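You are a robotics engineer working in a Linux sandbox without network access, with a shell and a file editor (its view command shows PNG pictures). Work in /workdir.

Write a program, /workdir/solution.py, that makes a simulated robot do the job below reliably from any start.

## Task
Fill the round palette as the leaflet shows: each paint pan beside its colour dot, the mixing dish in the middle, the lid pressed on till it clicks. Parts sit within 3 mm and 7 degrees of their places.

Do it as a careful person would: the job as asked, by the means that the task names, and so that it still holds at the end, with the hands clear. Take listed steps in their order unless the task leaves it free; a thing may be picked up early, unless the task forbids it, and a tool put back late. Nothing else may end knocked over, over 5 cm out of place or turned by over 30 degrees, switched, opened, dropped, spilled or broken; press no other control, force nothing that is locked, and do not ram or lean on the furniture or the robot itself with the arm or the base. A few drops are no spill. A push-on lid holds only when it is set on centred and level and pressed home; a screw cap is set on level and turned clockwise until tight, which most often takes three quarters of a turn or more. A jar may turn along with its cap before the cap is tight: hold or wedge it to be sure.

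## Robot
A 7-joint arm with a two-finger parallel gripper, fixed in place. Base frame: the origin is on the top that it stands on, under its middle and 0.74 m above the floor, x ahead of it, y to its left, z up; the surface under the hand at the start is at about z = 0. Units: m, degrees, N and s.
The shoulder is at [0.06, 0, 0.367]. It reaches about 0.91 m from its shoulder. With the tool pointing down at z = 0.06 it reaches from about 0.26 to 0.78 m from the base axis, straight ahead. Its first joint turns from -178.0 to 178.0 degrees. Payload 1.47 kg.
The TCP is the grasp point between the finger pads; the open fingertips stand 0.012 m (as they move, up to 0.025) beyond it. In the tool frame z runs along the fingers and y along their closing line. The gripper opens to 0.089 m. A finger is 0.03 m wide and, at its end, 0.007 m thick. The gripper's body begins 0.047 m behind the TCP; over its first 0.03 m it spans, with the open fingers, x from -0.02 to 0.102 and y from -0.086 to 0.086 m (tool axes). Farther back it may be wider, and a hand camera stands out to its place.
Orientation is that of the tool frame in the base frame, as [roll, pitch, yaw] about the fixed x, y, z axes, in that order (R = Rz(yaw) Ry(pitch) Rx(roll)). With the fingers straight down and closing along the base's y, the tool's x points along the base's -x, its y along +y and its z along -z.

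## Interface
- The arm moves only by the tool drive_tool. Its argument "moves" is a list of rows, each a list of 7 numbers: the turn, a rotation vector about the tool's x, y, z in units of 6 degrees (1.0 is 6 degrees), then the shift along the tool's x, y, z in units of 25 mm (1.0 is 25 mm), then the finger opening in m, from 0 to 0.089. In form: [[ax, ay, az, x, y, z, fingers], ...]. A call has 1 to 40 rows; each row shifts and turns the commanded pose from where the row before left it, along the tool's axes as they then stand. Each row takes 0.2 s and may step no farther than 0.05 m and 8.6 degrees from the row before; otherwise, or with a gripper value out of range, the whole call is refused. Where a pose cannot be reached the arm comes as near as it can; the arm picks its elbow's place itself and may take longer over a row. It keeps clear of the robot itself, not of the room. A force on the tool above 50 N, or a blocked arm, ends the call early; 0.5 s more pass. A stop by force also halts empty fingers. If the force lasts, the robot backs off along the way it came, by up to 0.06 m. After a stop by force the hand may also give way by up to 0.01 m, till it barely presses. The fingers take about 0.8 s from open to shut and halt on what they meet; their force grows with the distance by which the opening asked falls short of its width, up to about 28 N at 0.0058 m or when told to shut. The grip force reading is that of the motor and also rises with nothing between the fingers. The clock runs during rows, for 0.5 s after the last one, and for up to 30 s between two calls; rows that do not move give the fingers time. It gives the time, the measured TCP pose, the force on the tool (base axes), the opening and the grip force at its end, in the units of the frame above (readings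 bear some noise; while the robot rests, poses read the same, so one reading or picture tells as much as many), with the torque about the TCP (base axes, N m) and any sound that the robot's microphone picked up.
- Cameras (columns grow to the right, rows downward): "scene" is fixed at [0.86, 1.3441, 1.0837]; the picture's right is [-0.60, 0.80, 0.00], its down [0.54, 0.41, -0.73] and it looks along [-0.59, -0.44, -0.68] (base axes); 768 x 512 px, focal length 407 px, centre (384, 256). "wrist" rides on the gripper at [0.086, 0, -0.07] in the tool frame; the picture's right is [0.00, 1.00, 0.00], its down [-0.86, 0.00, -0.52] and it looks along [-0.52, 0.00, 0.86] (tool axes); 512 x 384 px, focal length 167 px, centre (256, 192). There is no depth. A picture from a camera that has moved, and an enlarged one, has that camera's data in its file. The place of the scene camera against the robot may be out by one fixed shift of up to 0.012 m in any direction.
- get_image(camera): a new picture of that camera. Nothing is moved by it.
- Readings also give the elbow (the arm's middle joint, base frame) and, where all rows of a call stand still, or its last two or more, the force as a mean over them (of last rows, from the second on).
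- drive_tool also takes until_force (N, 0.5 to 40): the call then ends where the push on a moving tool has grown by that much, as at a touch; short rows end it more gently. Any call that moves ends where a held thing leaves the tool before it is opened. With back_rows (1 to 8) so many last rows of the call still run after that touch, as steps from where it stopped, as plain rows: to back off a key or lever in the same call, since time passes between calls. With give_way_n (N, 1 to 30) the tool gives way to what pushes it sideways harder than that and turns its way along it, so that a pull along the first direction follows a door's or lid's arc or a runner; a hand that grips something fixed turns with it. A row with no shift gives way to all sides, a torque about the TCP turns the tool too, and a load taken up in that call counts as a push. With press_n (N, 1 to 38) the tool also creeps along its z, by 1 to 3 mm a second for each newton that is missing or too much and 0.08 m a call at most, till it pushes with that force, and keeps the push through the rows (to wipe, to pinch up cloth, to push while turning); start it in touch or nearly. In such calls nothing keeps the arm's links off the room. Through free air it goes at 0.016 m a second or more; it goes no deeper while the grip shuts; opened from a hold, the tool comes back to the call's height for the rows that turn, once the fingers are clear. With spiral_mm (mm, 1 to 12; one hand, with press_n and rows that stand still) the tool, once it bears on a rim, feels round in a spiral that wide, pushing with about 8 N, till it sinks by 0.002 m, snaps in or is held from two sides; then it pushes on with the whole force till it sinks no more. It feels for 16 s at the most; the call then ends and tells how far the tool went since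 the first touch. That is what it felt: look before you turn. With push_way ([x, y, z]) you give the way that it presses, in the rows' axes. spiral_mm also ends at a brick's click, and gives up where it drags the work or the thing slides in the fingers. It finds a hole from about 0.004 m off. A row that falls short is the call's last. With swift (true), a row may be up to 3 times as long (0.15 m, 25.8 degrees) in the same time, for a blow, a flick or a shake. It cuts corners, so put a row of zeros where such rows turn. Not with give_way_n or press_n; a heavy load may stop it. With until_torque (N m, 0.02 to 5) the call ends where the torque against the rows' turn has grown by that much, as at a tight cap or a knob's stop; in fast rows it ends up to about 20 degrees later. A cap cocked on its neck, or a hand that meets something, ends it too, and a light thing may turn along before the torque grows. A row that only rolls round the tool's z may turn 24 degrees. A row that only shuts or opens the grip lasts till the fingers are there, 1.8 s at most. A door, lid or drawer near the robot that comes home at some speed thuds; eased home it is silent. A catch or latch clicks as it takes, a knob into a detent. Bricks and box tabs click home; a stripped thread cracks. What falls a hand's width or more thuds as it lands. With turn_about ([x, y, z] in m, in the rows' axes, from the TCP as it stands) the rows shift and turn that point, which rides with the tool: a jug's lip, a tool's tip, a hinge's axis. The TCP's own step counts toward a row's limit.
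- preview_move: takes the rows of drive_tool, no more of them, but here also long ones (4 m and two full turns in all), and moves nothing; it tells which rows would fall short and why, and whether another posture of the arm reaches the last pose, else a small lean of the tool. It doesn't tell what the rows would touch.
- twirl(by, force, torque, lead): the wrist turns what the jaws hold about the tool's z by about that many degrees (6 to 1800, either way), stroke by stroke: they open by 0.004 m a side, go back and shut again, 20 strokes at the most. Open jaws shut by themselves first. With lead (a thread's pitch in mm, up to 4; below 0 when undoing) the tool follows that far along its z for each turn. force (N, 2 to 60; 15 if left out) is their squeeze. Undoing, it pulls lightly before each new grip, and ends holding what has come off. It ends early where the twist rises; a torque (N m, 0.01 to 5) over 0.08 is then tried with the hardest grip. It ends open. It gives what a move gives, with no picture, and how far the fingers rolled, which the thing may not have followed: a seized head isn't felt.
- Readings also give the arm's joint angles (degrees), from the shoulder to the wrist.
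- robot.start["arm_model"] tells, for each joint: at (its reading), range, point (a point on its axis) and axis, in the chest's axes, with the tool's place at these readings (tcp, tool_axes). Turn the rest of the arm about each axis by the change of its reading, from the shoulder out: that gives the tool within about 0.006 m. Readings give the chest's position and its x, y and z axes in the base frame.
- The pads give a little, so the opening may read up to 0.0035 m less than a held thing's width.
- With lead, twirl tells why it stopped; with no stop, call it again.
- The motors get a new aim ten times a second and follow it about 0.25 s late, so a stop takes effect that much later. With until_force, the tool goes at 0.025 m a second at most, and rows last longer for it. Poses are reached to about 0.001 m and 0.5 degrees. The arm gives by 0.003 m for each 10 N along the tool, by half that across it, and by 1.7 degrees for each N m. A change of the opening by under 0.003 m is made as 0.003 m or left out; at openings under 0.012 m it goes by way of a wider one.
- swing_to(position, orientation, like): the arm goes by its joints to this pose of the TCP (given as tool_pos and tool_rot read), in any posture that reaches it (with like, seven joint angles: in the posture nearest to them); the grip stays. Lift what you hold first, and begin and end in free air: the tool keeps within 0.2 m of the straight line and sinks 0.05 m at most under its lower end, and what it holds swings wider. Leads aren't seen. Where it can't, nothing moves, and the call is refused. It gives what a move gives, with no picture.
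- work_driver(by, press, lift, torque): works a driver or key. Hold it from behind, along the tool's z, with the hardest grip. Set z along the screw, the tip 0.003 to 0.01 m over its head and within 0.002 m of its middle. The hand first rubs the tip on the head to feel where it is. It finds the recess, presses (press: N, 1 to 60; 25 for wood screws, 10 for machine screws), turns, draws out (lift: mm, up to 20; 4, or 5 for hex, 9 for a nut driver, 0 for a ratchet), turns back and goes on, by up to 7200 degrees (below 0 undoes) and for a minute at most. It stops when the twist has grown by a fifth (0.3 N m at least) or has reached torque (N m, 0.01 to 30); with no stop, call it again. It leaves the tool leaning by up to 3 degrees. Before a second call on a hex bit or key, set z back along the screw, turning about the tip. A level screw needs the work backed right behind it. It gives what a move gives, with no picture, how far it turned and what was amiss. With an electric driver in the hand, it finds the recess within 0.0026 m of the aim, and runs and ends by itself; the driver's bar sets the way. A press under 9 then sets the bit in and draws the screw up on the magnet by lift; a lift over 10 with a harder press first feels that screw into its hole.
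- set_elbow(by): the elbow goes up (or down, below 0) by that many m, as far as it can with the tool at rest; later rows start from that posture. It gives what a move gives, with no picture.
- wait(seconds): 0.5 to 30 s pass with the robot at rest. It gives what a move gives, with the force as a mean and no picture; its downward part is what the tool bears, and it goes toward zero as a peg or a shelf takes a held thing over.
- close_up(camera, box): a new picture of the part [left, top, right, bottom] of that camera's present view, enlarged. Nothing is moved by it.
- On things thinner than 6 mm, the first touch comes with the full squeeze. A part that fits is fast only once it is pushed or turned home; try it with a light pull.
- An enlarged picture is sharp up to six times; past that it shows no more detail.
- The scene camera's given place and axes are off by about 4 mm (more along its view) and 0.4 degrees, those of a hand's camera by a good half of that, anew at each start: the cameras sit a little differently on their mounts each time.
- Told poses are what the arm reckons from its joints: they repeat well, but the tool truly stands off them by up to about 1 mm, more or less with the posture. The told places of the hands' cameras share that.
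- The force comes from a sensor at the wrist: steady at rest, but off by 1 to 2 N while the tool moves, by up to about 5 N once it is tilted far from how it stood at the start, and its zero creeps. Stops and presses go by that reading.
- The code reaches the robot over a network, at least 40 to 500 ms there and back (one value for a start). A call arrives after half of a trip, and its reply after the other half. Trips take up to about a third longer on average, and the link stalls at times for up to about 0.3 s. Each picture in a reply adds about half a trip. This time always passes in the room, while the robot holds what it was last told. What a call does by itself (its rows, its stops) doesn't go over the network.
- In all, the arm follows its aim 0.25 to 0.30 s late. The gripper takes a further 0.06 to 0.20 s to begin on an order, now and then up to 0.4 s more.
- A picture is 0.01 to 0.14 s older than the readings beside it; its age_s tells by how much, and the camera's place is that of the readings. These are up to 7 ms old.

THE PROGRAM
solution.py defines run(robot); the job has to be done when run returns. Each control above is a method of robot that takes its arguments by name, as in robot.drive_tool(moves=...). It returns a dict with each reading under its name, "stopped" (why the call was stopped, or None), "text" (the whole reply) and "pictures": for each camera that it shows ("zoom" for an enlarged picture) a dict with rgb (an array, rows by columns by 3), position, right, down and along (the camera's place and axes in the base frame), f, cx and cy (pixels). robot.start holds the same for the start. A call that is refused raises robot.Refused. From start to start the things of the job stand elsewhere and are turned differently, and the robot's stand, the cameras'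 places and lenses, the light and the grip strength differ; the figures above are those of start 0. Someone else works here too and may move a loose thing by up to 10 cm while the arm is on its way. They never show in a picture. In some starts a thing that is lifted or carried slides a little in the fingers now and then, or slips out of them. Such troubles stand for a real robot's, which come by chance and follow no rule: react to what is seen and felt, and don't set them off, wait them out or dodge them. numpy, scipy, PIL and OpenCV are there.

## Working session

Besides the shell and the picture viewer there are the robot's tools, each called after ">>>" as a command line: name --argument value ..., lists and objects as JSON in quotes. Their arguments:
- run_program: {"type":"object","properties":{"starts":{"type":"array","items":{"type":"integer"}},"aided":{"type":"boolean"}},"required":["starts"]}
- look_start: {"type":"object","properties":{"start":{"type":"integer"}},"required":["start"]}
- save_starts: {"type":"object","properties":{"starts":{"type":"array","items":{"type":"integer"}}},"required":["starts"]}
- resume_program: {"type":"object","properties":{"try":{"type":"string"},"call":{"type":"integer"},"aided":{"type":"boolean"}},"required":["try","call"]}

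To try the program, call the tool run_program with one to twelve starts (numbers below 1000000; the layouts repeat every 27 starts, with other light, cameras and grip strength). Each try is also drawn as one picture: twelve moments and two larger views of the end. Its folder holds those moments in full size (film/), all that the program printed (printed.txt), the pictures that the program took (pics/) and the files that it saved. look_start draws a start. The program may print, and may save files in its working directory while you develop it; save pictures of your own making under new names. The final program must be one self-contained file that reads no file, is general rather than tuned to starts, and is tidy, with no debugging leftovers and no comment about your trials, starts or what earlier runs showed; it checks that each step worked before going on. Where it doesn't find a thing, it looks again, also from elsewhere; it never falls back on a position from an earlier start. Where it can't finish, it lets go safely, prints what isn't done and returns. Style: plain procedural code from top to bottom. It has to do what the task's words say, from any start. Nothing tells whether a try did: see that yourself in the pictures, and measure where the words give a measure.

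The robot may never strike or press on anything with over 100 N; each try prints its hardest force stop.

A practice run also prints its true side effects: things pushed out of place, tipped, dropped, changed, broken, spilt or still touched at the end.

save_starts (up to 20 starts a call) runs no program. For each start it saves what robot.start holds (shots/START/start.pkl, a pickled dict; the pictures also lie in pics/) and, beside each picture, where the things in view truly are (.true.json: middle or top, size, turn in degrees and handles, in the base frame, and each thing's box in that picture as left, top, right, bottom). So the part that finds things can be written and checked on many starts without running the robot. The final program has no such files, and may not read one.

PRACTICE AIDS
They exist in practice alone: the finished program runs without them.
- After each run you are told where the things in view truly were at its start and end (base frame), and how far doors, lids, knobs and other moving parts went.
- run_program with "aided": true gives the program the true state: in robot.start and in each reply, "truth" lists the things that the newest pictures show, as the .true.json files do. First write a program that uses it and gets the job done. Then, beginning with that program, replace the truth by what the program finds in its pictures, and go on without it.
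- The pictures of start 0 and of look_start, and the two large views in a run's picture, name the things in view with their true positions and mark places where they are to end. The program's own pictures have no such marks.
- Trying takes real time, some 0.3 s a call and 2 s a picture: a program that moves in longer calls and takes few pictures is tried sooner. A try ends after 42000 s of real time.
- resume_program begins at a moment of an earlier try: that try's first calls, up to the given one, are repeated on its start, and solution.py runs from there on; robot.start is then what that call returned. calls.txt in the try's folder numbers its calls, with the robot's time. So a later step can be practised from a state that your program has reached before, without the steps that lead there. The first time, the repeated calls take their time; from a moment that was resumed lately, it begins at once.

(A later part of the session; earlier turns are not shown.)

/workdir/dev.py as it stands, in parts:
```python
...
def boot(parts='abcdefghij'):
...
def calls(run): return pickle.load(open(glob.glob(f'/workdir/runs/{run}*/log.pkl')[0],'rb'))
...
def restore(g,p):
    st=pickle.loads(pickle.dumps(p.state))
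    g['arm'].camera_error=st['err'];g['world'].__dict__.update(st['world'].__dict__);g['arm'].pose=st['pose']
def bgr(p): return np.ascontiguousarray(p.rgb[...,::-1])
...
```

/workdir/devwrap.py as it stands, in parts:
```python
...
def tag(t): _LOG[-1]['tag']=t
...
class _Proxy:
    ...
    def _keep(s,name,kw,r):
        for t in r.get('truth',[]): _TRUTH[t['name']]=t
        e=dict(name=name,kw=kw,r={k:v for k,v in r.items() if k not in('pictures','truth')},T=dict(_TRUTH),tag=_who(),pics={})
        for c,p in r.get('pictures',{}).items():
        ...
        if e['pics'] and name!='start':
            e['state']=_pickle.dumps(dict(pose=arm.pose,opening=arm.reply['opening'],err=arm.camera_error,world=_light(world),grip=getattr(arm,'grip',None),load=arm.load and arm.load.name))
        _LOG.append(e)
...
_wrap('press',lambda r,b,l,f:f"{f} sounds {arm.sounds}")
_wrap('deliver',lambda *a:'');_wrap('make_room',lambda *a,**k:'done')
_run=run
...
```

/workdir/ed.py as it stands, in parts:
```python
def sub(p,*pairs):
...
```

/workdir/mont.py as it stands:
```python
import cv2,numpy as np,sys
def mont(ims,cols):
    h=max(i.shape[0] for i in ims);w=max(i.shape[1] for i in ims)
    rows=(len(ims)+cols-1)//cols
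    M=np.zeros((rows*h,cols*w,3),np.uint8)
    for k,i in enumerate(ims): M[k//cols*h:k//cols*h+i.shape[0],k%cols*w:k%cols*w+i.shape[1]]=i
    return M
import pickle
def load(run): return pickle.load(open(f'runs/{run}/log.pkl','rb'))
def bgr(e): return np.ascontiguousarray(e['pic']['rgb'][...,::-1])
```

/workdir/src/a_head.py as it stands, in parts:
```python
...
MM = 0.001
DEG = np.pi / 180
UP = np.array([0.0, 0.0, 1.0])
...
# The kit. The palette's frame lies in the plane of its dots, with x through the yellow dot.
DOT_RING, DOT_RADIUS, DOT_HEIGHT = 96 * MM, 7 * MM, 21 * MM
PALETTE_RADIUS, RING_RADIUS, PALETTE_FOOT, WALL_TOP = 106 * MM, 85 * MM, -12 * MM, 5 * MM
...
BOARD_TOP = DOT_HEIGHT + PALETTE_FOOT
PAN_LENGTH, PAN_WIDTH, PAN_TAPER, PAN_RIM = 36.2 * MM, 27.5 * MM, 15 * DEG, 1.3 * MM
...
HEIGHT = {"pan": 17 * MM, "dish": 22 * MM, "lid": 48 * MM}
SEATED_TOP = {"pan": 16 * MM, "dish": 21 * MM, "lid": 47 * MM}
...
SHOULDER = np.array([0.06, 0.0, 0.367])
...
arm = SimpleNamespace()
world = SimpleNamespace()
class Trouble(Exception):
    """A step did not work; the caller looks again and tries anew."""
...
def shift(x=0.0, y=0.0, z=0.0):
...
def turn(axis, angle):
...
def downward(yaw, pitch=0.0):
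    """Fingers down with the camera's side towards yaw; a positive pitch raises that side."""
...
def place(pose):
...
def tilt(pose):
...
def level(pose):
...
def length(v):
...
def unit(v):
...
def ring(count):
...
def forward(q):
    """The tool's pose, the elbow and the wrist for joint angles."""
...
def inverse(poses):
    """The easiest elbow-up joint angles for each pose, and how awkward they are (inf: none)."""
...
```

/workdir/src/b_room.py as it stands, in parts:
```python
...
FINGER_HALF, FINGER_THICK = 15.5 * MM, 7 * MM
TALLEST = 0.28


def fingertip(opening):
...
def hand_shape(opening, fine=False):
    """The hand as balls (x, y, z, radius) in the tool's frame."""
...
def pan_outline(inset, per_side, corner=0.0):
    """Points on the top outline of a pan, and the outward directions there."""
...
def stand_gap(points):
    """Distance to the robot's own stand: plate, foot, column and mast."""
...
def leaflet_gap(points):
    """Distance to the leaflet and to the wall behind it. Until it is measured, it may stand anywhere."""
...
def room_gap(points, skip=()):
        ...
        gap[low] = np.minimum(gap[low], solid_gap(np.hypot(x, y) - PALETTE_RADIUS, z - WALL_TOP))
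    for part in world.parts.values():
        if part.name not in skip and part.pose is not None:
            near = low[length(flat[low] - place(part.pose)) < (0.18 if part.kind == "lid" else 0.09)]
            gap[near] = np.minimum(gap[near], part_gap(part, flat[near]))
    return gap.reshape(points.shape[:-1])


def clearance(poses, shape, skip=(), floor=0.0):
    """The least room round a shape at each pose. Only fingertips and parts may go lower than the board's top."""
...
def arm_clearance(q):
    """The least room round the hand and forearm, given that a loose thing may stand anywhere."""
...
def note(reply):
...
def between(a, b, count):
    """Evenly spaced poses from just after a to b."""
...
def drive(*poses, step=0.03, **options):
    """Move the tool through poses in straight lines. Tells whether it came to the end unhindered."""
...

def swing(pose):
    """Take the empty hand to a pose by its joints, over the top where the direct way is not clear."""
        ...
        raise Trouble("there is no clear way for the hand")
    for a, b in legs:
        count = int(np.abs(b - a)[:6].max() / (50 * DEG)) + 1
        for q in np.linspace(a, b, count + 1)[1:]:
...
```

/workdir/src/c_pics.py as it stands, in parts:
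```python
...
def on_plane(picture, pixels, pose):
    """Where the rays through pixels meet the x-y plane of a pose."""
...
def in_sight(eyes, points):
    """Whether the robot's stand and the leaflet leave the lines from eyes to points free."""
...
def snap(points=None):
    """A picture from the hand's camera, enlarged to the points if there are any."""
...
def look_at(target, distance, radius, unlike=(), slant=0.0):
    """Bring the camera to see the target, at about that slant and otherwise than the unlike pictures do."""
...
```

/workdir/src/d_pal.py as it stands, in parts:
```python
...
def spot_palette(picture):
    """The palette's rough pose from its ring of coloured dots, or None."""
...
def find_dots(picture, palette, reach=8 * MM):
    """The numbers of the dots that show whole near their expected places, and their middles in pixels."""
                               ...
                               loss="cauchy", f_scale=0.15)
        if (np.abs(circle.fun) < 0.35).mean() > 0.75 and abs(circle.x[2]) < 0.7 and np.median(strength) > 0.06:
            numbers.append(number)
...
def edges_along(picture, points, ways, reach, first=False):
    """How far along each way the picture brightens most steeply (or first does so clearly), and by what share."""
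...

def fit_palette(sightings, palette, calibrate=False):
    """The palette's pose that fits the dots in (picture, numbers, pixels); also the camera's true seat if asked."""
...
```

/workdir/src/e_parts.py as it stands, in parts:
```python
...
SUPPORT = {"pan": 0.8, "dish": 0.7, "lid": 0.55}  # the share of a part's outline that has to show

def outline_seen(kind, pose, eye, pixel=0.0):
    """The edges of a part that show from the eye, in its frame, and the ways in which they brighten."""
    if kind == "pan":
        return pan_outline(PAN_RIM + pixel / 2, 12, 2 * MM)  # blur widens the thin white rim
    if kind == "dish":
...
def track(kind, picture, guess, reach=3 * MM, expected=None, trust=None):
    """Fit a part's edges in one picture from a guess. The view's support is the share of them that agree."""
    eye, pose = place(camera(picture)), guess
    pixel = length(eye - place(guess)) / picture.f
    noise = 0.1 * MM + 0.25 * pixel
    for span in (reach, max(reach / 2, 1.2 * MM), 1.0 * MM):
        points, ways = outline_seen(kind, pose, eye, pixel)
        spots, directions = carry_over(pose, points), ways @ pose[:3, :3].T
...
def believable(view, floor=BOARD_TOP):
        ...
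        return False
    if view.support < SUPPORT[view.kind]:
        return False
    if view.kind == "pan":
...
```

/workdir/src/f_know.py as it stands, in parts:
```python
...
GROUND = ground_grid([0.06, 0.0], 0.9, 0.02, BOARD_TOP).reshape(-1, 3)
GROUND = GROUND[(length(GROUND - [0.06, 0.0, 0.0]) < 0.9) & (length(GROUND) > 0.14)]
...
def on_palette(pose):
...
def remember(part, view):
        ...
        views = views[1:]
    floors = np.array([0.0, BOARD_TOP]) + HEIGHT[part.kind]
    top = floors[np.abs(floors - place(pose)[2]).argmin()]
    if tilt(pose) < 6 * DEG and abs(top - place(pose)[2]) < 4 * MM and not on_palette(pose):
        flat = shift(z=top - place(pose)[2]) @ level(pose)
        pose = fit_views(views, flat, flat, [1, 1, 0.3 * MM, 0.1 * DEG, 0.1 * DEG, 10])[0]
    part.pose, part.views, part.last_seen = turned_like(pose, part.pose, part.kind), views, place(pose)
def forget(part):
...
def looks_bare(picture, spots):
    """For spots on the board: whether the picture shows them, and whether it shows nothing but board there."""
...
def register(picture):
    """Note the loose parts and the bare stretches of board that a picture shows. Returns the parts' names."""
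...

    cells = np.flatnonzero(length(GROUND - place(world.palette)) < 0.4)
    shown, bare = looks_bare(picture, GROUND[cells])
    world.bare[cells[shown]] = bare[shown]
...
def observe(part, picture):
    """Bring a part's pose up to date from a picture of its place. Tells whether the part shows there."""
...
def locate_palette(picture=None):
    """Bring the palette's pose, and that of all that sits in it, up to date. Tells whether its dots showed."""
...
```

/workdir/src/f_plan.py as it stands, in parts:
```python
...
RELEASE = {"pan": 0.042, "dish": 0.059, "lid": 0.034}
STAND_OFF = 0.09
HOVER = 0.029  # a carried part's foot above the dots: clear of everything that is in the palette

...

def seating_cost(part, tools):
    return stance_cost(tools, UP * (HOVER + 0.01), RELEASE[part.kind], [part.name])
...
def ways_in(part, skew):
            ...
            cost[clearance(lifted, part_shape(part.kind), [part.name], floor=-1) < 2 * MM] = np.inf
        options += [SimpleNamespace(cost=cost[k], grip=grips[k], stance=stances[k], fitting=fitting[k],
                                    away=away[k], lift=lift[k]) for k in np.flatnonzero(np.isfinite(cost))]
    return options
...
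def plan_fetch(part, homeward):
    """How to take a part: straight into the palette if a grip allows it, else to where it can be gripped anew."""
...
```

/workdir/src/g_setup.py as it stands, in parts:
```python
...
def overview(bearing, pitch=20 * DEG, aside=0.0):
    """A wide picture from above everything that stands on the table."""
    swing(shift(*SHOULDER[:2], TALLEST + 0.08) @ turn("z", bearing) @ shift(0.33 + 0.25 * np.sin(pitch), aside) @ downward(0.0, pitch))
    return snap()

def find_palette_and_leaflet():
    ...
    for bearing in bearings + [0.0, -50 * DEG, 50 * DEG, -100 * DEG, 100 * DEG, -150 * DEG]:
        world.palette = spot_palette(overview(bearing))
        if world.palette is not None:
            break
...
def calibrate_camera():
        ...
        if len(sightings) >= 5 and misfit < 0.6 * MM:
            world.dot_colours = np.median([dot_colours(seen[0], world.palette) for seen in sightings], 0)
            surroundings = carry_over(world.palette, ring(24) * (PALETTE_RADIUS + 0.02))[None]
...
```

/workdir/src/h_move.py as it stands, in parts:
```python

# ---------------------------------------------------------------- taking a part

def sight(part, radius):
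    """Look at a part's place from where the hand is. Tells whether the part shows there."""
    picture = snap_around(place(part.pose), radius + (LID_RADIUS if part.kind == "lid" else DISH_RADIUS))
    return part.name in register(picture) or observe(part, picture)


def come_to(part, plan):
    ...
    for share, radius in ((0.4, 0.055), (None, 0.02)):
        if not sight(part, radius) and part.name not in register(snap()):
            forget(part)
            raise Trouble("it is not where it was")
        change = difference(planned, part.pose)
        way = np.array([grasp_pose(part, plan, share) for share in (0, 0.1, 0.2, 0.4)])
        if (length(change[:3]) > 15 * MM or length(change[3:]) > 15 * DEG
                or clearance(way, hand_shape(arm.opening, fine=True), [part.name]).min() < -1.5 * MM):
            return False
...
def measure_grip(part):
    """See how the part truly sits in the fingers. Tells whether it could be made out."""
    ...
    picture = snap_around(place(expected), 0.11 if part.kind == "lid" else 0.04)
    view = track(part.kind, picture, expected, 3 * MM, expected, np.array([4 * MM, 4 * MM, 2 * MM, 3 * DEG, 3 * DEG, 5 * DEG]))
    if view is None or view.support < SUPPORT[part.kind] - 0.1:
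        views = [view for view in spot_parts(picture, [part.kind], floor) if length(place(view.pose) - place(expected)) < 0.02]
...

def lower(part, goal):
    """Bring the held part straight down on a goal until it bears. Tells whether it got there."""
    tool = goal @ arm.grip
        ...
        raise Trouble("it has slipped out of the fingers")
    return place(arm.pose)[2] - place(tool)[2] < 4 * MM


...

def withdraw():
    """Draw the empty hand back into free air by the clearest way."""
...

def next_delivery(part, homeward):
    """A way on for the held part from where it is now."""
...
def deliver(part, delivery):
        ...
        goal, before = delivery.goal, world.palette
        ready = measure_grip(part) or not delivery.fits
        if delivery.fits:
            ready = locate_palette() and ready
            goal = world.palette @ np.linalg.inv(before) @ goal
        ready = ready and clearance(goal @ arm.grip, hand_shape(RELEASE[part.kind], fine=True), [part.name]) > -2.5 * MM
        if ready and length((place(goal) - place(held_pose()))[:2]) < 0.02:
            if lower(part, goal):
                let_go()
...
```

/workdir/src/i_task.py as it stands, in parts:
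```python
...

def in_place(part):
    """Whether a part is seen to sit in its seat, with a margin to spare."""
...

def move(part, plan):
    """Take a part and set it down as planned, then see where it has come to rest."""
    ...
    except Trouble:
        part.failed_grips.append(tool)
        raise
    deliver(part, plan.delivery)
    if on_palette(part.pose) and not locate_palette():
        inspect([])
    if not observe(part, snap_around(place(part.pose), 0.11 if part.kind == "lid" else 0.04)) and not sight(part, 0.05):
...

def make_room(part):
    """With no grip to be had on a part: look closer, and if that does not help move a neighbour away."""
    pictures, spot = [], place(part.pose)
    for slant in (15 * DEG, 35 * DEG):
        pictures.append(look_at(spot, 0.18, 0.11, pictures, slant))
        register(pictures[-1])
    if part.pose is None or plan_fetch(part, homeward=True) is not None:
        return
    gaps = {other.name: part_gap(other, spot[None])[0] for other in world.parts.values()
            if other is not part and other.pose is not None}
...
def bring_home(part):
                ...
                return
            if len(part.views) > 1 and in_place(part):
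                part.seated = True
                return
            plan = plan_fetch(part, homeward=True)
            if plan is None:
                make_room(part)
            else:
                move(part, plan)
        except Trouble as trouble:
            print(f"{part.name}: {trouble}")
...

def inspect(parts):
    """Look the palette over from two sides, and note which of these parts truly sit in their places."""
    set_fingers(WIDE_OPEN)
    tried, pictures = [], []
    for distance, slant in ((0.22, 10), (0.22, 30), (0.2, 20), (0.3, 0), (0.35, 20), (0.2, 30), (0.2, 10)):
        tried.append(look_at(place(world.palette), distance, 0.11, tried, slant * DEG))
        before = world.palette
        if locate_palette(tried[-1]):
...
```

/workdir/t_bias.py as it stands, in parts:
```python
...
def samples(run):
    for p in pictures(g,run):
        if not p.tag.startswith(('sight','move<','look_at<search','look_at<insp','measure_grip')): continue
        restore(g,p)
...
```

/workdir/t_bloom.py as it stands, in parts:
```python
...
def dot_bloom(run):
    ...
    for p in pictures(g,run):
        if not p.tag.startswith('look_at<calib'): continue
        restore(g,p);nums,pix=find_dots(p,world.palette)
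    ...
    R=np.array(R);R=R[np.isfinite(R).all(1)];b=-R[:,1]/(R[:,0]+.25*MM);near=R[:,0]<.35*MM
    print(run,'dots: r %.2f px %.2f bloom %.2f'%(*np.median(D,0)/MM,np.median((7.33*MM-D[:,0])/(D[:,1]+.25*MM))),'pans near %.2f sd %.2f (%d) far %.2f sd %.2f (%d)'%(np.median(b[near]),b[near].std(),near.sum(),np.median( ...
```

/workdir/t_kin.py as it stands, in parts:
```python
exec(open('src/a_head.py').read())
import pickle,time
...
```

```bash
cd /workdir && grep -n "no clear way\|cannot get a view" runs/01[345]*/notes.txt | cut -c1-150 | head; cat > t_sw.py <<'E'
from dev import *
g=boot();globals().update(g)
for run in sys.argv[1:]:
    L=calls(run);last=0
    for i,e in enumerate(L):
        if 'r' not in e or 'joint angles' not in e['r']: continue
        q=np.array(e['r']['joint angles']);s=abs(np.sin(q[1]*DEG)*np.sin(q[2]*DEG))
        if (s>.3 or abs(q[2])>60) and i>last+12: print(run,i,e['tag'],q,round(s,2),e['r']['tool_pos'],e['r'].get('elbow'));last=i
E
python3 t_sw.py 014_start11 015_start36 015_start43 015_start47 015_start50
```

```text
runs/015_start36/notes.txt:53: 209  355.7 come_to TROUBLE there is no clear way for the hand
runs/015_start36/notes.txt:55: 210  356.9 come_to TROUBLE there is no clear way for the hand
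runs/015_start36/notes.txt:57: 211  358.2 come_to TROUBLE there is no clear way for the hand
runs/015_start36/notes.txt:59: 212  359.4 come_to TROUBLE there is no clear way for the hand
runs/015_start36/notes.txt:61: 213  360.6 come_to TROUBLE there is no clear way for the hand
runs/015_start36/notes.txt:63: 214  361.8 come_to TROUBLE there is no clear way for the hand
runs/015_start36/notes.txt:65: 215  363.1 come_to TROUBLE there is no clear way for the hand
runs/015_start36/notes.txt:67: 216  364.3 come_to TROUBLE there is no clear way for the hand
runs/015_start36/notes.txt:69: 217  365.5 come_to TROUBLE there is no clear way for the hand
runs/015_start36/notes.txt:71: 218  366.7 come_to TROUBLE there is no clear way for the hand
014_start11 67 come_to<move [ -2.   26.  -44.6 152.2  -3.8  49.3 153.4] 0.31 [0.1139, -0.1927, 0.0805] [0.2209, -0.0419, 0.614]
014_start11 80 withdraw<deliver [-19.2  50.  -37.6  89.7   9.6  90.9 149.5] 0.47 [0.3096, -0.3547, 0.1462] [0.287, -0.1129, 0.5232]
014_start11 93 carry<deliver [-103.3   38.8   59.   154.2   55.6  -41.2  -55.2] 0.54 [0.2764, -0.3256, 0.0882] [0.057, -0.2091, 0.5793]
014_start11 151 carry<deliver [ 28.3  32.1 -56.7 145.6  11.1  30.2 112.4] 0.44 [0.3034, -0.2464, 0.0867] [0.2401, 0.047, 0.6]
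014_start11 172 carry<deliver [ 37.6  65.4 -71.5 128.   52.9  66.7 108.5] 0.86 [0.3336, -0.2402, 0.0859] [0.307, 0.1269, 0.474]
014_start11 257 carry<deliver [ 16.1  33.3 -45.2 145.4  12.   -0.1  56.3] 0.39 [0.389, -0.2945, 0.0864] [0.255, 0.018, 0.5921]
014_start11 290 carry<deliver [-42.5  51.   27.2  86.9 -23.7  73.7   7.6] 0.36 [0.5326, -0.2006, 0.0866] [0.2659, -0.156, 0.5149]
015_start36 96 lower<deliver [  52.5   30.   -42.3  144.6  145.    11.6 -111.6] 0.34 [0.4262, -0.034, 0.0657] [0.198, 0.122, 0.601]
015_start36 134 carry<deliver [ 79.3  37.4 -50.  166.7  21.7 -19.   61.3] 0.47 [0.4002, -0.0138, 0.0869] [0.1369, 0.1939, 0.5791]
015_start36 177 carry<deliver [-85.7  41.   66.8 149.7 -51.   32.8 -78.5] 0.6 [0.388, 0.0059, 0.0849] [0.124, -0.2039, 0.575]
015_start36 199 carry<deliver [100.   61.2 -71.1 142.   54.5  51.2  87.9] 0.83 [0.3886, 0.0406, 0.087] [0.063, 0.27, 0.493]
015_start36 212 set_fingers<come_to [107.4  59.4 -83.5 143.6  46.6  57.8  88.7] 0.86 [0.3878, 0.0406, 0.1462] [0.034, 0.259, 0.5111]
015_start36 225 set_fingers<come_to [107.4  59.4 -83.5 143.6  46.6  57.8  88.7] 0.86 [0.3878, 0.0406, 0.1462] [0.034, 0.259, 0.5111]
015_start36 238 set_fingers<come_to [107.4  59.4 -83.5 143.6  46.6  57.8  88.7] 0.86 [0.3878, 0.0406, 0.1462] [0.034, 0.259, 0.5111]
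015_start36 251 set_fingers<come_to [107.4  59.4 -83.5 143.6  46.6  57.8  88.7] 0.86 [0.3878, 0.0406, 0.1462] [0.034, 0.259, 0.5111]
015_start36 264 set_fingers<come_to [107.4  59.4 -83.5 143.6  46.6  57.8  88.7] 0.86 [0.3878, 0.0406, 0.1462] [0.034, 0.259, 0.5111]
015_start36 287 carry<deliver [  8.7  53.9  31.1  90.2 -28.9  90.6   6.8] 0.42 [0.4299, 0.1971, 0.0828] [0.3162, 0.0669, 0.5028]
015_start36 301 carry<deliver [-27.2  47.9  26.8 104.9  47.8  35.2  55. ] 0.33 [0.64, 0.0799, 0.0826] [0.292, -0.092, 0.529]
015_start36 332 carry<deliver [-62.7  37.8  50.1 137.4  -9.4  18.3 -84.7] 0.47 [0.5002, 0.0032, 0.086] [0.19, -0.165, 0.5779]
015_start36 458 carry<deliver [ 88.6  50.6 -68.7 137.2  54.1  53.1 112.5] 0.72 [0.4079, 0.0687, 0.0855] [0.1151, 0.2371, 0.5379]
015_start36 497 take<move [ 39.3  30.4 -38.9 162.4  -1.2  34.5 153.7] 0.32 [0.1671, -0.1018, 0.0453] [0.2232, 0.091, 0.599]
015_start36 649 carry<deliver [ 11.   52.7  35.7 137.1  45.2 -68.3 -39.7] 0.46 [0.4921, 0.2236, 0.0893] [0.3081, 0.0799, 0.511]
015_start43 52 carry<deliver [ 16.8  71.1 -70.4 112.   51.4  68.  101.4] 0.89 [0.3341, -0.3576, 0.0867] [0.345, 0.0341, 0.4452]
015_start43 112 carry<deliver [-102.3   38.4   58.2  154.5   54.8  -41.1  -53.6] 0.53 [0.2771, -0.324, 0.0871] [0.0601, -0.209, 0.579]
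015_start43 171 carry<deliver [  32.7  -28.7 -100.4  155.3  -33.1   25.2  -68.4] 0.47 [0.2741, -0.2618, 0.1252] [-0.0371, -0.1241, 0.62]
015_start43 217 lower<deliver [ 10.3  27.1 -41.5 145.4  -8.4  26.3 128.2] 0.3 [0.304, -0.2446, 0.0664] [0.2319, -0.004, 0.61]
015_start43 448 carry<deliver [ 34.2  47.8 -66.3 136.   49.8  49.6 108.9] 0.68 [0.3372, -0.2397, 0.0868] [0.2781, 0.0899, 0.5478]
015_start43 466 swing<come_to [ -44.2  -11.8  -65.2  161.2   -2.1   48.7 -159.9] 0.19 [0.0327, -0.2029, 0.1286] [-0.001, -0.0071, 0.658]
015_start43 531 carry<deliver [-102.7   55.4   58.1  113.   -34.2   59.2 -115.6] 0.7 [0.3904, -0.3016, 0.0868] [0.047, -0.2611, 0.51]
015_start43 585 lower<deliver [-37.9  55.   21.6  84.  -21.5  70.9   5.8] 0.3 [0.5377, -0.2015, 0.0513] [0.283, -0.1489, 0.4951]
015_start47 64 come_to<move [ -0.1  26.3 -46.2 152.4  -2.7  49.6 152.8] 0.32 [0.1134, -0.191, 0.0822] [0.2221, -0.038, 0.6138]
015_start47 77 withdraw<deliver [-19.9  48.9 -36.5  90.6   8.7  90.6 150.1] 0.45 [0.308, -0.3526, 0.1474] [0.283, -0.1141, 0.5281]
015_start47 130 carry<deliver [-161.7  -22.3  126.3  156.6   17.     9.5   70.4] 0.31 [0.2809, -0.2652, 0.0856] [0.2058, 0.0039, 0.6261]
015_start47 150 carry<deliver [-131.5   34.9   60.8  154.8  -24.6   14.   -79.7] 0.5 [0.2971, -0.2496, 0.0871] [-0.0311, -0.1719, 0.593]
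015_start47 192 carry<deliver [ 34.6  47.7 -66.6 136.4  49.8  49.8 109.1] 0.68 [0.3349, -0.2384, 0.0873] [0.2769, 0.0919, 0.5492]
015_start47 205 lower<deliver [ 29.8  50.  -60.2 135.   53.1  46.5 107.5] 0.66 [0.3346, -0.2391, 0.0573] [0.2918, 0.08, 0.536]
015_start47 235 carry<deliver [ 27.8  54.4 -67.3 126.5  55.5  62.7 133.5] 0.75 [0.3638, -0.2498, 0.0862] [0.3041, 0.074, 0.521]
015_start47 248 set_fingers<let_go [ 34.7  46.5 -47.2 129.6  45.2  27.8  74.4] 0.53 [0.4618, -0.1754, 0.0459] [0.277, 0.103, 0.543]
015_start47 275 carry<deliver [-93.6  36.3  60.2 157.9  46.8 -34.3 -62.9] 0.51 [0.3553, -0.2448, 0.087] [0.093, -0.1973, 0.5879]
015_start47 315 carry<deliver [ 16.6  38.5 -61.7 149.5 -56.7 -26.2  86.8] 0.55 [0.3796, -0.2655, 0.0878] [0.2671, 0.013, 0.5811]
015_start47 336 carry<deliver [ 20.5  36.1 -45.3 143.8  35.2   1.6  38. ] 0.42 [0.3882, -0.2945, 0.0873] [0.2629, 0.0361, 0.582]
015_start47 438 withdraw<deliver [-129.5   15.8   65.9  160.   -30.6   -6.3   -4.8] 0.25 [0.3241, -0.2959, 0.1472] [0.0331, -0.1081, 0.643]
015_start50 74 swing<come_to [  -3.4  -12.4  -68.5  161.3   -9.    48.5 -160.7] 0.2 [0.1505, -0.1813, 0.1251] [0.0132, -0.0459, 0.6569]
015_start50 101 carry<deliver [ -5.6  59.   21.8  69.7 -20.9  80.4   3.8] 0.32 [0.6152, 0.0669, 0.0846] [0.3369, -0.008, 0.476]
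015_start50 214 swing<come_to [ -5.2  44.7 -27.3 123.9  15.5  83.3 164.3] 0.32 [0.2283, -0.1151, 0.0769] [0.2961, -0.046, 0.542]
015_start50 234 swing<come_to [ -3.4  44.4 -27.1 124.7  13.   82.  163.7] 0.32 [0.2245, -0.1172, 0.0767] [0.297, -0.038, 0.544]
015_start50 310 withdraw<back_off [  0.3  43.4 -26.9 126.6   9.6  79.9 162.5] 0.31 [0.2198, -0.1158, 0.0772] [0.2948, -0.0231, 0.548]
015_start50 409 carry<deliver [ 82.   40.2 -62.9 147.6  52.9  26.2  55.9] 0.57 [0.4207, -0.0014, 0.0862] [0.135, 0.1991, 0.5751]
015_start50 422 swing<come_to [ 54.9  29.9 -60.  138.2  28.6  61.3  62.7] 0.43 [0.3479, -0.035, 0.1107] [0.1938, 0.1121, 0.608]
015_start50 442 carry<deliver [  3.9  56.1  34.9  87.9 -33.3  93.2   6.2] 0.47 [0.4501, 0.1776, 0.0857] [0.3251, 0.0479, 0.4949]
015_start50 537 carry<deliver [ 79.1  59.  -68.  138.9  52.2  42.2  75.2] 0.79 [0.4302, -0.0601, 0.088] [0.157, 0.2469, 0.501]
```

```bash
cd /workdir && cp -r src src_015 && python3 - <<'E'
from ed import sub
sub('a_head.py','96 * MM, 7 * MM, 21 * MM','96 * MM, 7.3 * MM, 21 * MM')
# swing with a fall-back
s=open('src/b_room.py').read()
a=s.index('def swing(pose):')
s=s[:a]+'''def withdraw(below=0.11):
    """If the empty hand is lower than that, draw it back into free air by the clearest way."""
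    if place(arm.pose)[2] > below:
        return
    back, outward = -arm.pose[:3, 2], unit(place(arm.pose) * [1, 1, 0])
    ways = np.array([between(arm.aim, shift(*unit(way) * STAND_OFF) @ arm.aim, 12)
                     for way in (UP, back, UP + back, UP + outward, UP - outward)])
    room = np.minimum(clearance(ways, hand_shape(arm.opening, fine=True)), 3 * MM).sum(1)
    way = ways[np.argmax(room - np.arange(len(ways)) * MM - np.isinf(inverse(ways[:, -1])[1]))]
    drive(*way[[0, 1, 2, 4, 7, 11]], until_force=15)


def clear_legs(goal):
    """Stretches of joint motion that lead to the goal, over the top where the direct way is not clear; or None."""
    def aloft(q, shoulder, elbow):
        bearing = np.arctan2(*(place(forward(q)[0]) - SHOULDER)[1::-1])
        return np.array([bearing, shoulder * DEG, 0, elbow * DEG, 0, (180 - shoulder - elbow) * DEG, q[6]])

    routes = [[]]
    for height in ((5, 125), (0, 108)):
        routes += [[aloft((arm.q + goal) / 2, *height)], [aloft(arm.q, *height), aloft(goal, *height)]]
    needed = min(0.02, *arm_clearance(np.array([arm.q, goal]))) - 3 * MM
    for route in routes:
        legs = list(zip([arm.q] + route, route + [goal]))
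        if all(arm_clearance(np.linspace(a, b, 40)).min() >= needed for a, b in legs):
            return legs
    return None


def swing(pose):
    """Take the empty hand to a pose by its joints."""
    goal, cost = inverse(pose[None])
    if not np.isfinite(cost[0]):
        raise Trouble("the pose is out of reach")
    legs = clear_legs(goal[0])
    for _ in range(2):
        if legs is None:
            withdraw(below=TALLEST)
            note(arm.robot.set_elbow(by=0.3))
            legs = clear_legs(goal[0])
    if legs is None:
        raise Trouble("there is no clear way for the hand")
'''+s[s.index('    for a, b in legs:\n        count'):]
s=s.replace('TALLEST = 0.28\n','TALLEST = 0.28\nSTAND_OFF = 0.09\n').replace(", until_force=15)",")")
open('src/b_room.py','w').write(s)
s=open('src/h_move.py').read()
s=s[:s.index('def withdraw():')]+s[s.index('def next_delivery'):]
open('src/h_move.py','w').write(s)
sub('f_plan.py','STAND_OFF = 0.09\n','',
 'fitting=fitting[k],\n                                    away','fitting=fitting[k] and not skew,\n                                    away')
# bloom
sub('d_pal.py','abs(circle.x[2]) < 0.7','-1.1 < circle.x[2] < 0.5',
'def fit_palette(','''def blur_width(picture, points):
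    return length(points - place(picture.told)) / picture.f + 0.25 * MM


def bloom_round(picture, pixels):
    """How far white spreads over paint in the picture, in blur widths: each dot looks smaller by that much."""
    dots = on_plane(picture, pixels, world.palette)
    shrunk = [-np.median(edges_along(picture, dot + ring(24) * DOT_RADIUS, ring(24), 1.5 * MM)[0]) for dot in dots]
    return 1.3 * np.array(shrunk) / blur_width(picture, dots)


def fit_palette(''')
sub('e_parts.py','def outline_seen(kind, pose, eye, pixel=0.0):','def outline_seen(kind, pose, eye, bloom=0.0):',
'pan_outline(PAN_RIM + pixel / 2, 12, 2 * MM)  # blur widens the thin white rim','pan_outline(PAN_RIM + bloom, 12, 2 * MM)',
'''    pixel = length(eye - place(guess)) / picture.f
    noise = 0.1 * MM + 0.25 * pixel
''','''    blur = blur_width(picture, place(guess))
    noise = 0.04 * MM + 0.25 * blur
''','outline_seen(kind, pose, eye, pixel)','outline_seen(kind, pose, eye, arm.bloom * blur)',
'''    if view.support < SUPPORT[view.kind]:
''','''    if view.support < SUPPORT[view.kind] or leaflet_gap(place(view.pose)[None])[0] < 5 * MM:
''')
sub('g_setup.py','''            world.dot_colours =''','''            arm.bloom = np.median(np.concatenate([bloom_round(seen[0], seen[2]) for seen in sightings]))
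            world.dot_colours =''')
sub('f_know.py','''    floors = np.array([0.0, BOARD_TOP]) + HEIGHT[part.kind]
    top = floors[np.abs(floors - place(pose)[2]).argmin()]
    if tilt(pose) < 6 * DEG and abs(top - place(pose)[2]) < 4 * MM and not on_palette(pose):
        flat = shift(z=top - place(pose)[2]) @ level(pose)
''','''    # What is nearly level, and about as high as if it stood on the table, the board or its seat, does so.
    if on_palette(pose):
        above = place(pose)[2] - place(world.palette)[2] - SEATED_TOP[part.kind]
        resting = part.kind != "lid" and -5 * MM < above < 2 * MM and tilt(pose) < 4 * DEG
    else:
        above = min(place(pose)[2] - HEIGHT[part.kind] - [0.0, BOARD_TOP], key=abs)
        resting = abs(above) < 4 * MM and tilt(pose) < 6 * DEG
    if resting:
        flat = shift(z=-above) @ level(pose)
''','''    cells = np.flatnonzero(length(GROUND - place(world.palette)) < 0.4)
''','''    for part in world.parts.values():
        if part.pose is not None and part.name not in named and np.all(looks_bare(picture, place(part.pose)[None])):
            forget(part)
    cells = np.flatnonzero(length(GROUND - place(world.palette)) < 0.4)
''')
sub('h_move.py','''        if not sight(part, radius) and part.name not in register(snap()):
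            forget(part)
            raise Trouble("it is not where it was")
        change''','''        hidden = not in_sight(place(arm.pose @ arm.mount), place(part.pose) + ring(8) * 0.02).all()
        if not (hidden or sight(part, radius) or part.name in register(snap())):
            forget(part)
            raise Trouble("it is not where it was")
        change''',
'''        if (length(change[:3]) > 15 * MM or length(change[3:]) > 15 * DEG
''','''        if (length(change[:3]) > 15 * MM or length(change[3:]) > 15 * DEG or plan.delivery.fits and in_place(part)
''',
'''    return part.name in register(picture) or observe(part, picture)''','''    return part.name in register(picture) or part.pose is not None and observe(part, picture)''',
'''np.array([4 * MM, 4 * MM, 2 * MM, 3 * DEG, 3 * DEG, 5 * DEG]))''','''GRIP_PLAY[part.kind])''',
'''    if view is None or view.support < SUPPORT[part.kind] - 0.1:''','''    if view is None or view.support < 0.75 * SUPPORT[part.kind]:''',
'''# ---------------------------------------------------------------- taking a part
''','''# ---------------------------------------------------------------- taking a part

# How far a held part may be expected to stand from where it was gripped: shifts, then turns.
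GRIP_PLAY = {"pan": np.array([4 * MM, 2 * MM, 1.5 * MM, 0.7 * DEG, 3 * DEG, 1.5 * DEG]),
             "dish": np.array([4 * MM, 4 * MM, 1.5 * MM, 3 * DEG, 3 * DEG, 5 * DEG]),
             "lid": np.array([4 * MM, 4 * MM, 1.5 * MM, 3 * DEG, 3 * DEG, 5 * DEG])}

''',
'''def lower(part, goal):
    """Bring the held part straight down on a goal until it bears. Tells whether it got there."""''','''def lower(part, goal):
    """Bring the held part straight down on a goal until it bears. Returns how far above the goal that is."""''',
'''    return place(arm.pose)[2] - place(tool)[2] < 4 * MM
''','''    return place(arm.pose)[2] - place(tool)[2]
''',
'''        ready = measure_grip(part) or not delivery.fits
        if delivery.fits:
            ready = locate_palette() and ready
''','''        ready = True
        if delivery.fits:
            ready = all([measure_grip(part), locate_palette()])
''',
'''            if lower(part, goal):''','''            if lower(part, goal) < (4 if delivery.fits else 8) * MM:''')
s=open('src/i_task.py').read()
a=s.index('def in_place(part):');b=s.index('def move(part')
inp=s[a:b]
s=s[:a]+s[b:];open('src/i_task.py','w').write(s)
sub('f_plan.py','def seating_cost(',inp+'def seating_cost(')
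sub('i_task.py','''        part.failed_grips.append(tool)
''','''        part.failed_grips.append(tool)
        part.views = []
''','''    if on_palette(part.pose) and not locate_palette():
''','''    if plan.delivery.fits and not locate_palette():
''',
'''def make_room(part):
    """With no grip to be had on a part: look closer, and if that does not help move a neighbour away."""
    pictures, spot = [], place(part.pose)
    for slant in (15 * DEG, 35 * DEG):
        pictures.append(look_at(spot, 0.18, 0.11, pictures, slant))
        register(pictures[-1])
    if part.pose is None or plan_fetch(part, homeward=True) is not None:
        return
''','''def study(part):
    """Take two close views of a part and its neighbours, unless there are two already."""
    pictures, spot = [], place(part.pose)
    if sum(length(view.eye - spot) < 0.25 for view in part.views) < 2:
        for slant in (15 * DEG, 35 * DEG):
            pictures.append(look_at(spot, 0.18, 0.09, pictures, slant))
            if part.name not in register(pictures[-1]) and part.pose is not None:
                observe(part, pictures[-1])
    if part.pose is None:
        raise Trouble("it is not where it was")


def make_room(part):
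    """With no grip to be had on a part, move a neighbour away."""
    spot = place(part.pose)
''','''            if len(part.views) > 1 and in_place(part):
                part.seated = True
                return
            plan = plan_fetch(part, homeward=True)
            if plan is None:
                make_room(part)
            else:
                move(part, plan)
''','''            plain = tilt(part.pose) < DEG and stand_gap(place(part.pose)) > 0.08 and not on_palette(part.pose)
            plan = plan_fetch(part, homeward=True) if plain else None
            if plan is None:
                study(part)
                part.seated = in_place(part)
                plan = None if part.seated else plan_fetch(part, homeward=True)
            if plan is not None:
                move(part, plan)
            elif not part.seated:
                make_room(part)
''','''        inspect(parts)
        if all(part.seated for part in parts):
''','''        try:
            inspect(parts)
        except Trouble as trouble:
            print(f"palette: {trouble}")
            continue
        if all(part.seated for part in parts):
''')
sub('g_setup.py','''        world.palette = spot_palette(overview(bearing))
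        if''','''        world.palette = spot_palette(overview(bearing))
        if''','''    swing(shift(*SHOULDER[:2], TALLEST + 0.08) @ turn("z", bearing) @ shift(0.33 + 0.25 * np.sin(pitch), aside) @ downward(0.0, pitch))
''','''    above = shift(*SHOULDER[:2], TALLEST + 0.08) @ turn("z", bearing) @ shift(0.33 + 0.25 * np.sin(pitch), aside)
    try:
        swing(above @ downward(0.0, pitch))
    except Trouble as trouble:
        print(f"overview: {trouble}")
''')
E
sed -i "s/_wrap('lower',lambda r,b,p,g:f\"{r} off/_wrap('lower',lambda r,b,p,g:f\"{r<.004} off/; s/_wrap('deliver',lambda \*a:'')/_wrap('study',lambda r,b,p:f\"{p.name} {len(p.views)} {_err(p,p.pose)}\");_wrap('calibrate_camera',lambda r,b:f'bloom {arm.bloom:.2f}');_wrap('deliver',lambda *a:'')/; s/err=arm.camera_error,/err=arm.camera_error,bloom=getattr(arm,'bloom',.4),/" devwrap.py
sed -i "s/g\['arm'\].camera_error=st\['err'\];/g['arm'].camera_error=st['err'];g['arm'].bloom=st.get('bloom',getattr(g['arm'],'bloom',.4));/" dev.py
./mk.sh dev
cat > t_b2.py <<'E'
from t_bias import *
for run in sys.argv[1:]:
    P=[p for p in pictures(g,run) if p.tag.startswith(('look_at<calib','look_at<search'))];k=[p.tag.startswith('look_at<search') for p in P].index(True)
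    restore(g,P[k]);F=[find_dots(p,world.palette) for p in P[:k]]
    arm.bloom=np.median(np.concatenate([bloom_round(p,f[1]) for p,f in zip(P,F) if len(f[0])]));E=[];M=[]
    for p,n,pose in list(samples(run))[::2]:
        v=track('pan',p,pose)
        if v is None or v.support<.8: continue
        if length(v.eye-place(pose))<.22: E.append([(place(v.pose)[2]-pose[2,3])/MM,tilt(v.pose)/DEG])
    E=np.array(E);print(run,[len(f[0]) for f in F],'bloom %.2f'%arm.bloom,len(E),'z',np.percentile(E[:,0],[0,10,50,90,100]).round(1),'tilt',np.percentile(E[:,1],[50,90,100]).round(1))
E
(python3 t_b2.py 014_start11 015_start36 015_start43 > p1.txt 2>&1 & python3 t_b2.py 015_start47 015_start50 > p2.txt 2>&1; wait); cat p1.txt p2.txt
```

```text
1652 solution.py
014_start11 [10, 10, 11, 12, 10] bloom 0.24 58 z [-1.4 -0.9 -0.1  1.   1.4] tilt [0.5 1.2 2.3]
015_start36 [10, 10, 12, 12, 10] bloom 0.40 61 z [-2.  -1.5 -0.7  0.1  0.8] tilt [0.6 1.5 4.9]
015_start43 [10, 10, 11, 12, 10] bloom 0.57 100 z [-2.1 -1.1 -0.4  1.   4.3] tilt [0.8 1.8 3.7]
015_start47 [10, 10, 9, 12, 10] bloom 0.39 53 z [-1.2 -0.7  0.3  1.2  1.5] tilt [0.8 1.8 3.4]
015_start50 [11, 10, 10, 12, 11] bloom 0.18 32 z [-4.4 -1.7  0.   0.6  0.9] tilt [0.5 1.5 3.7]
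```

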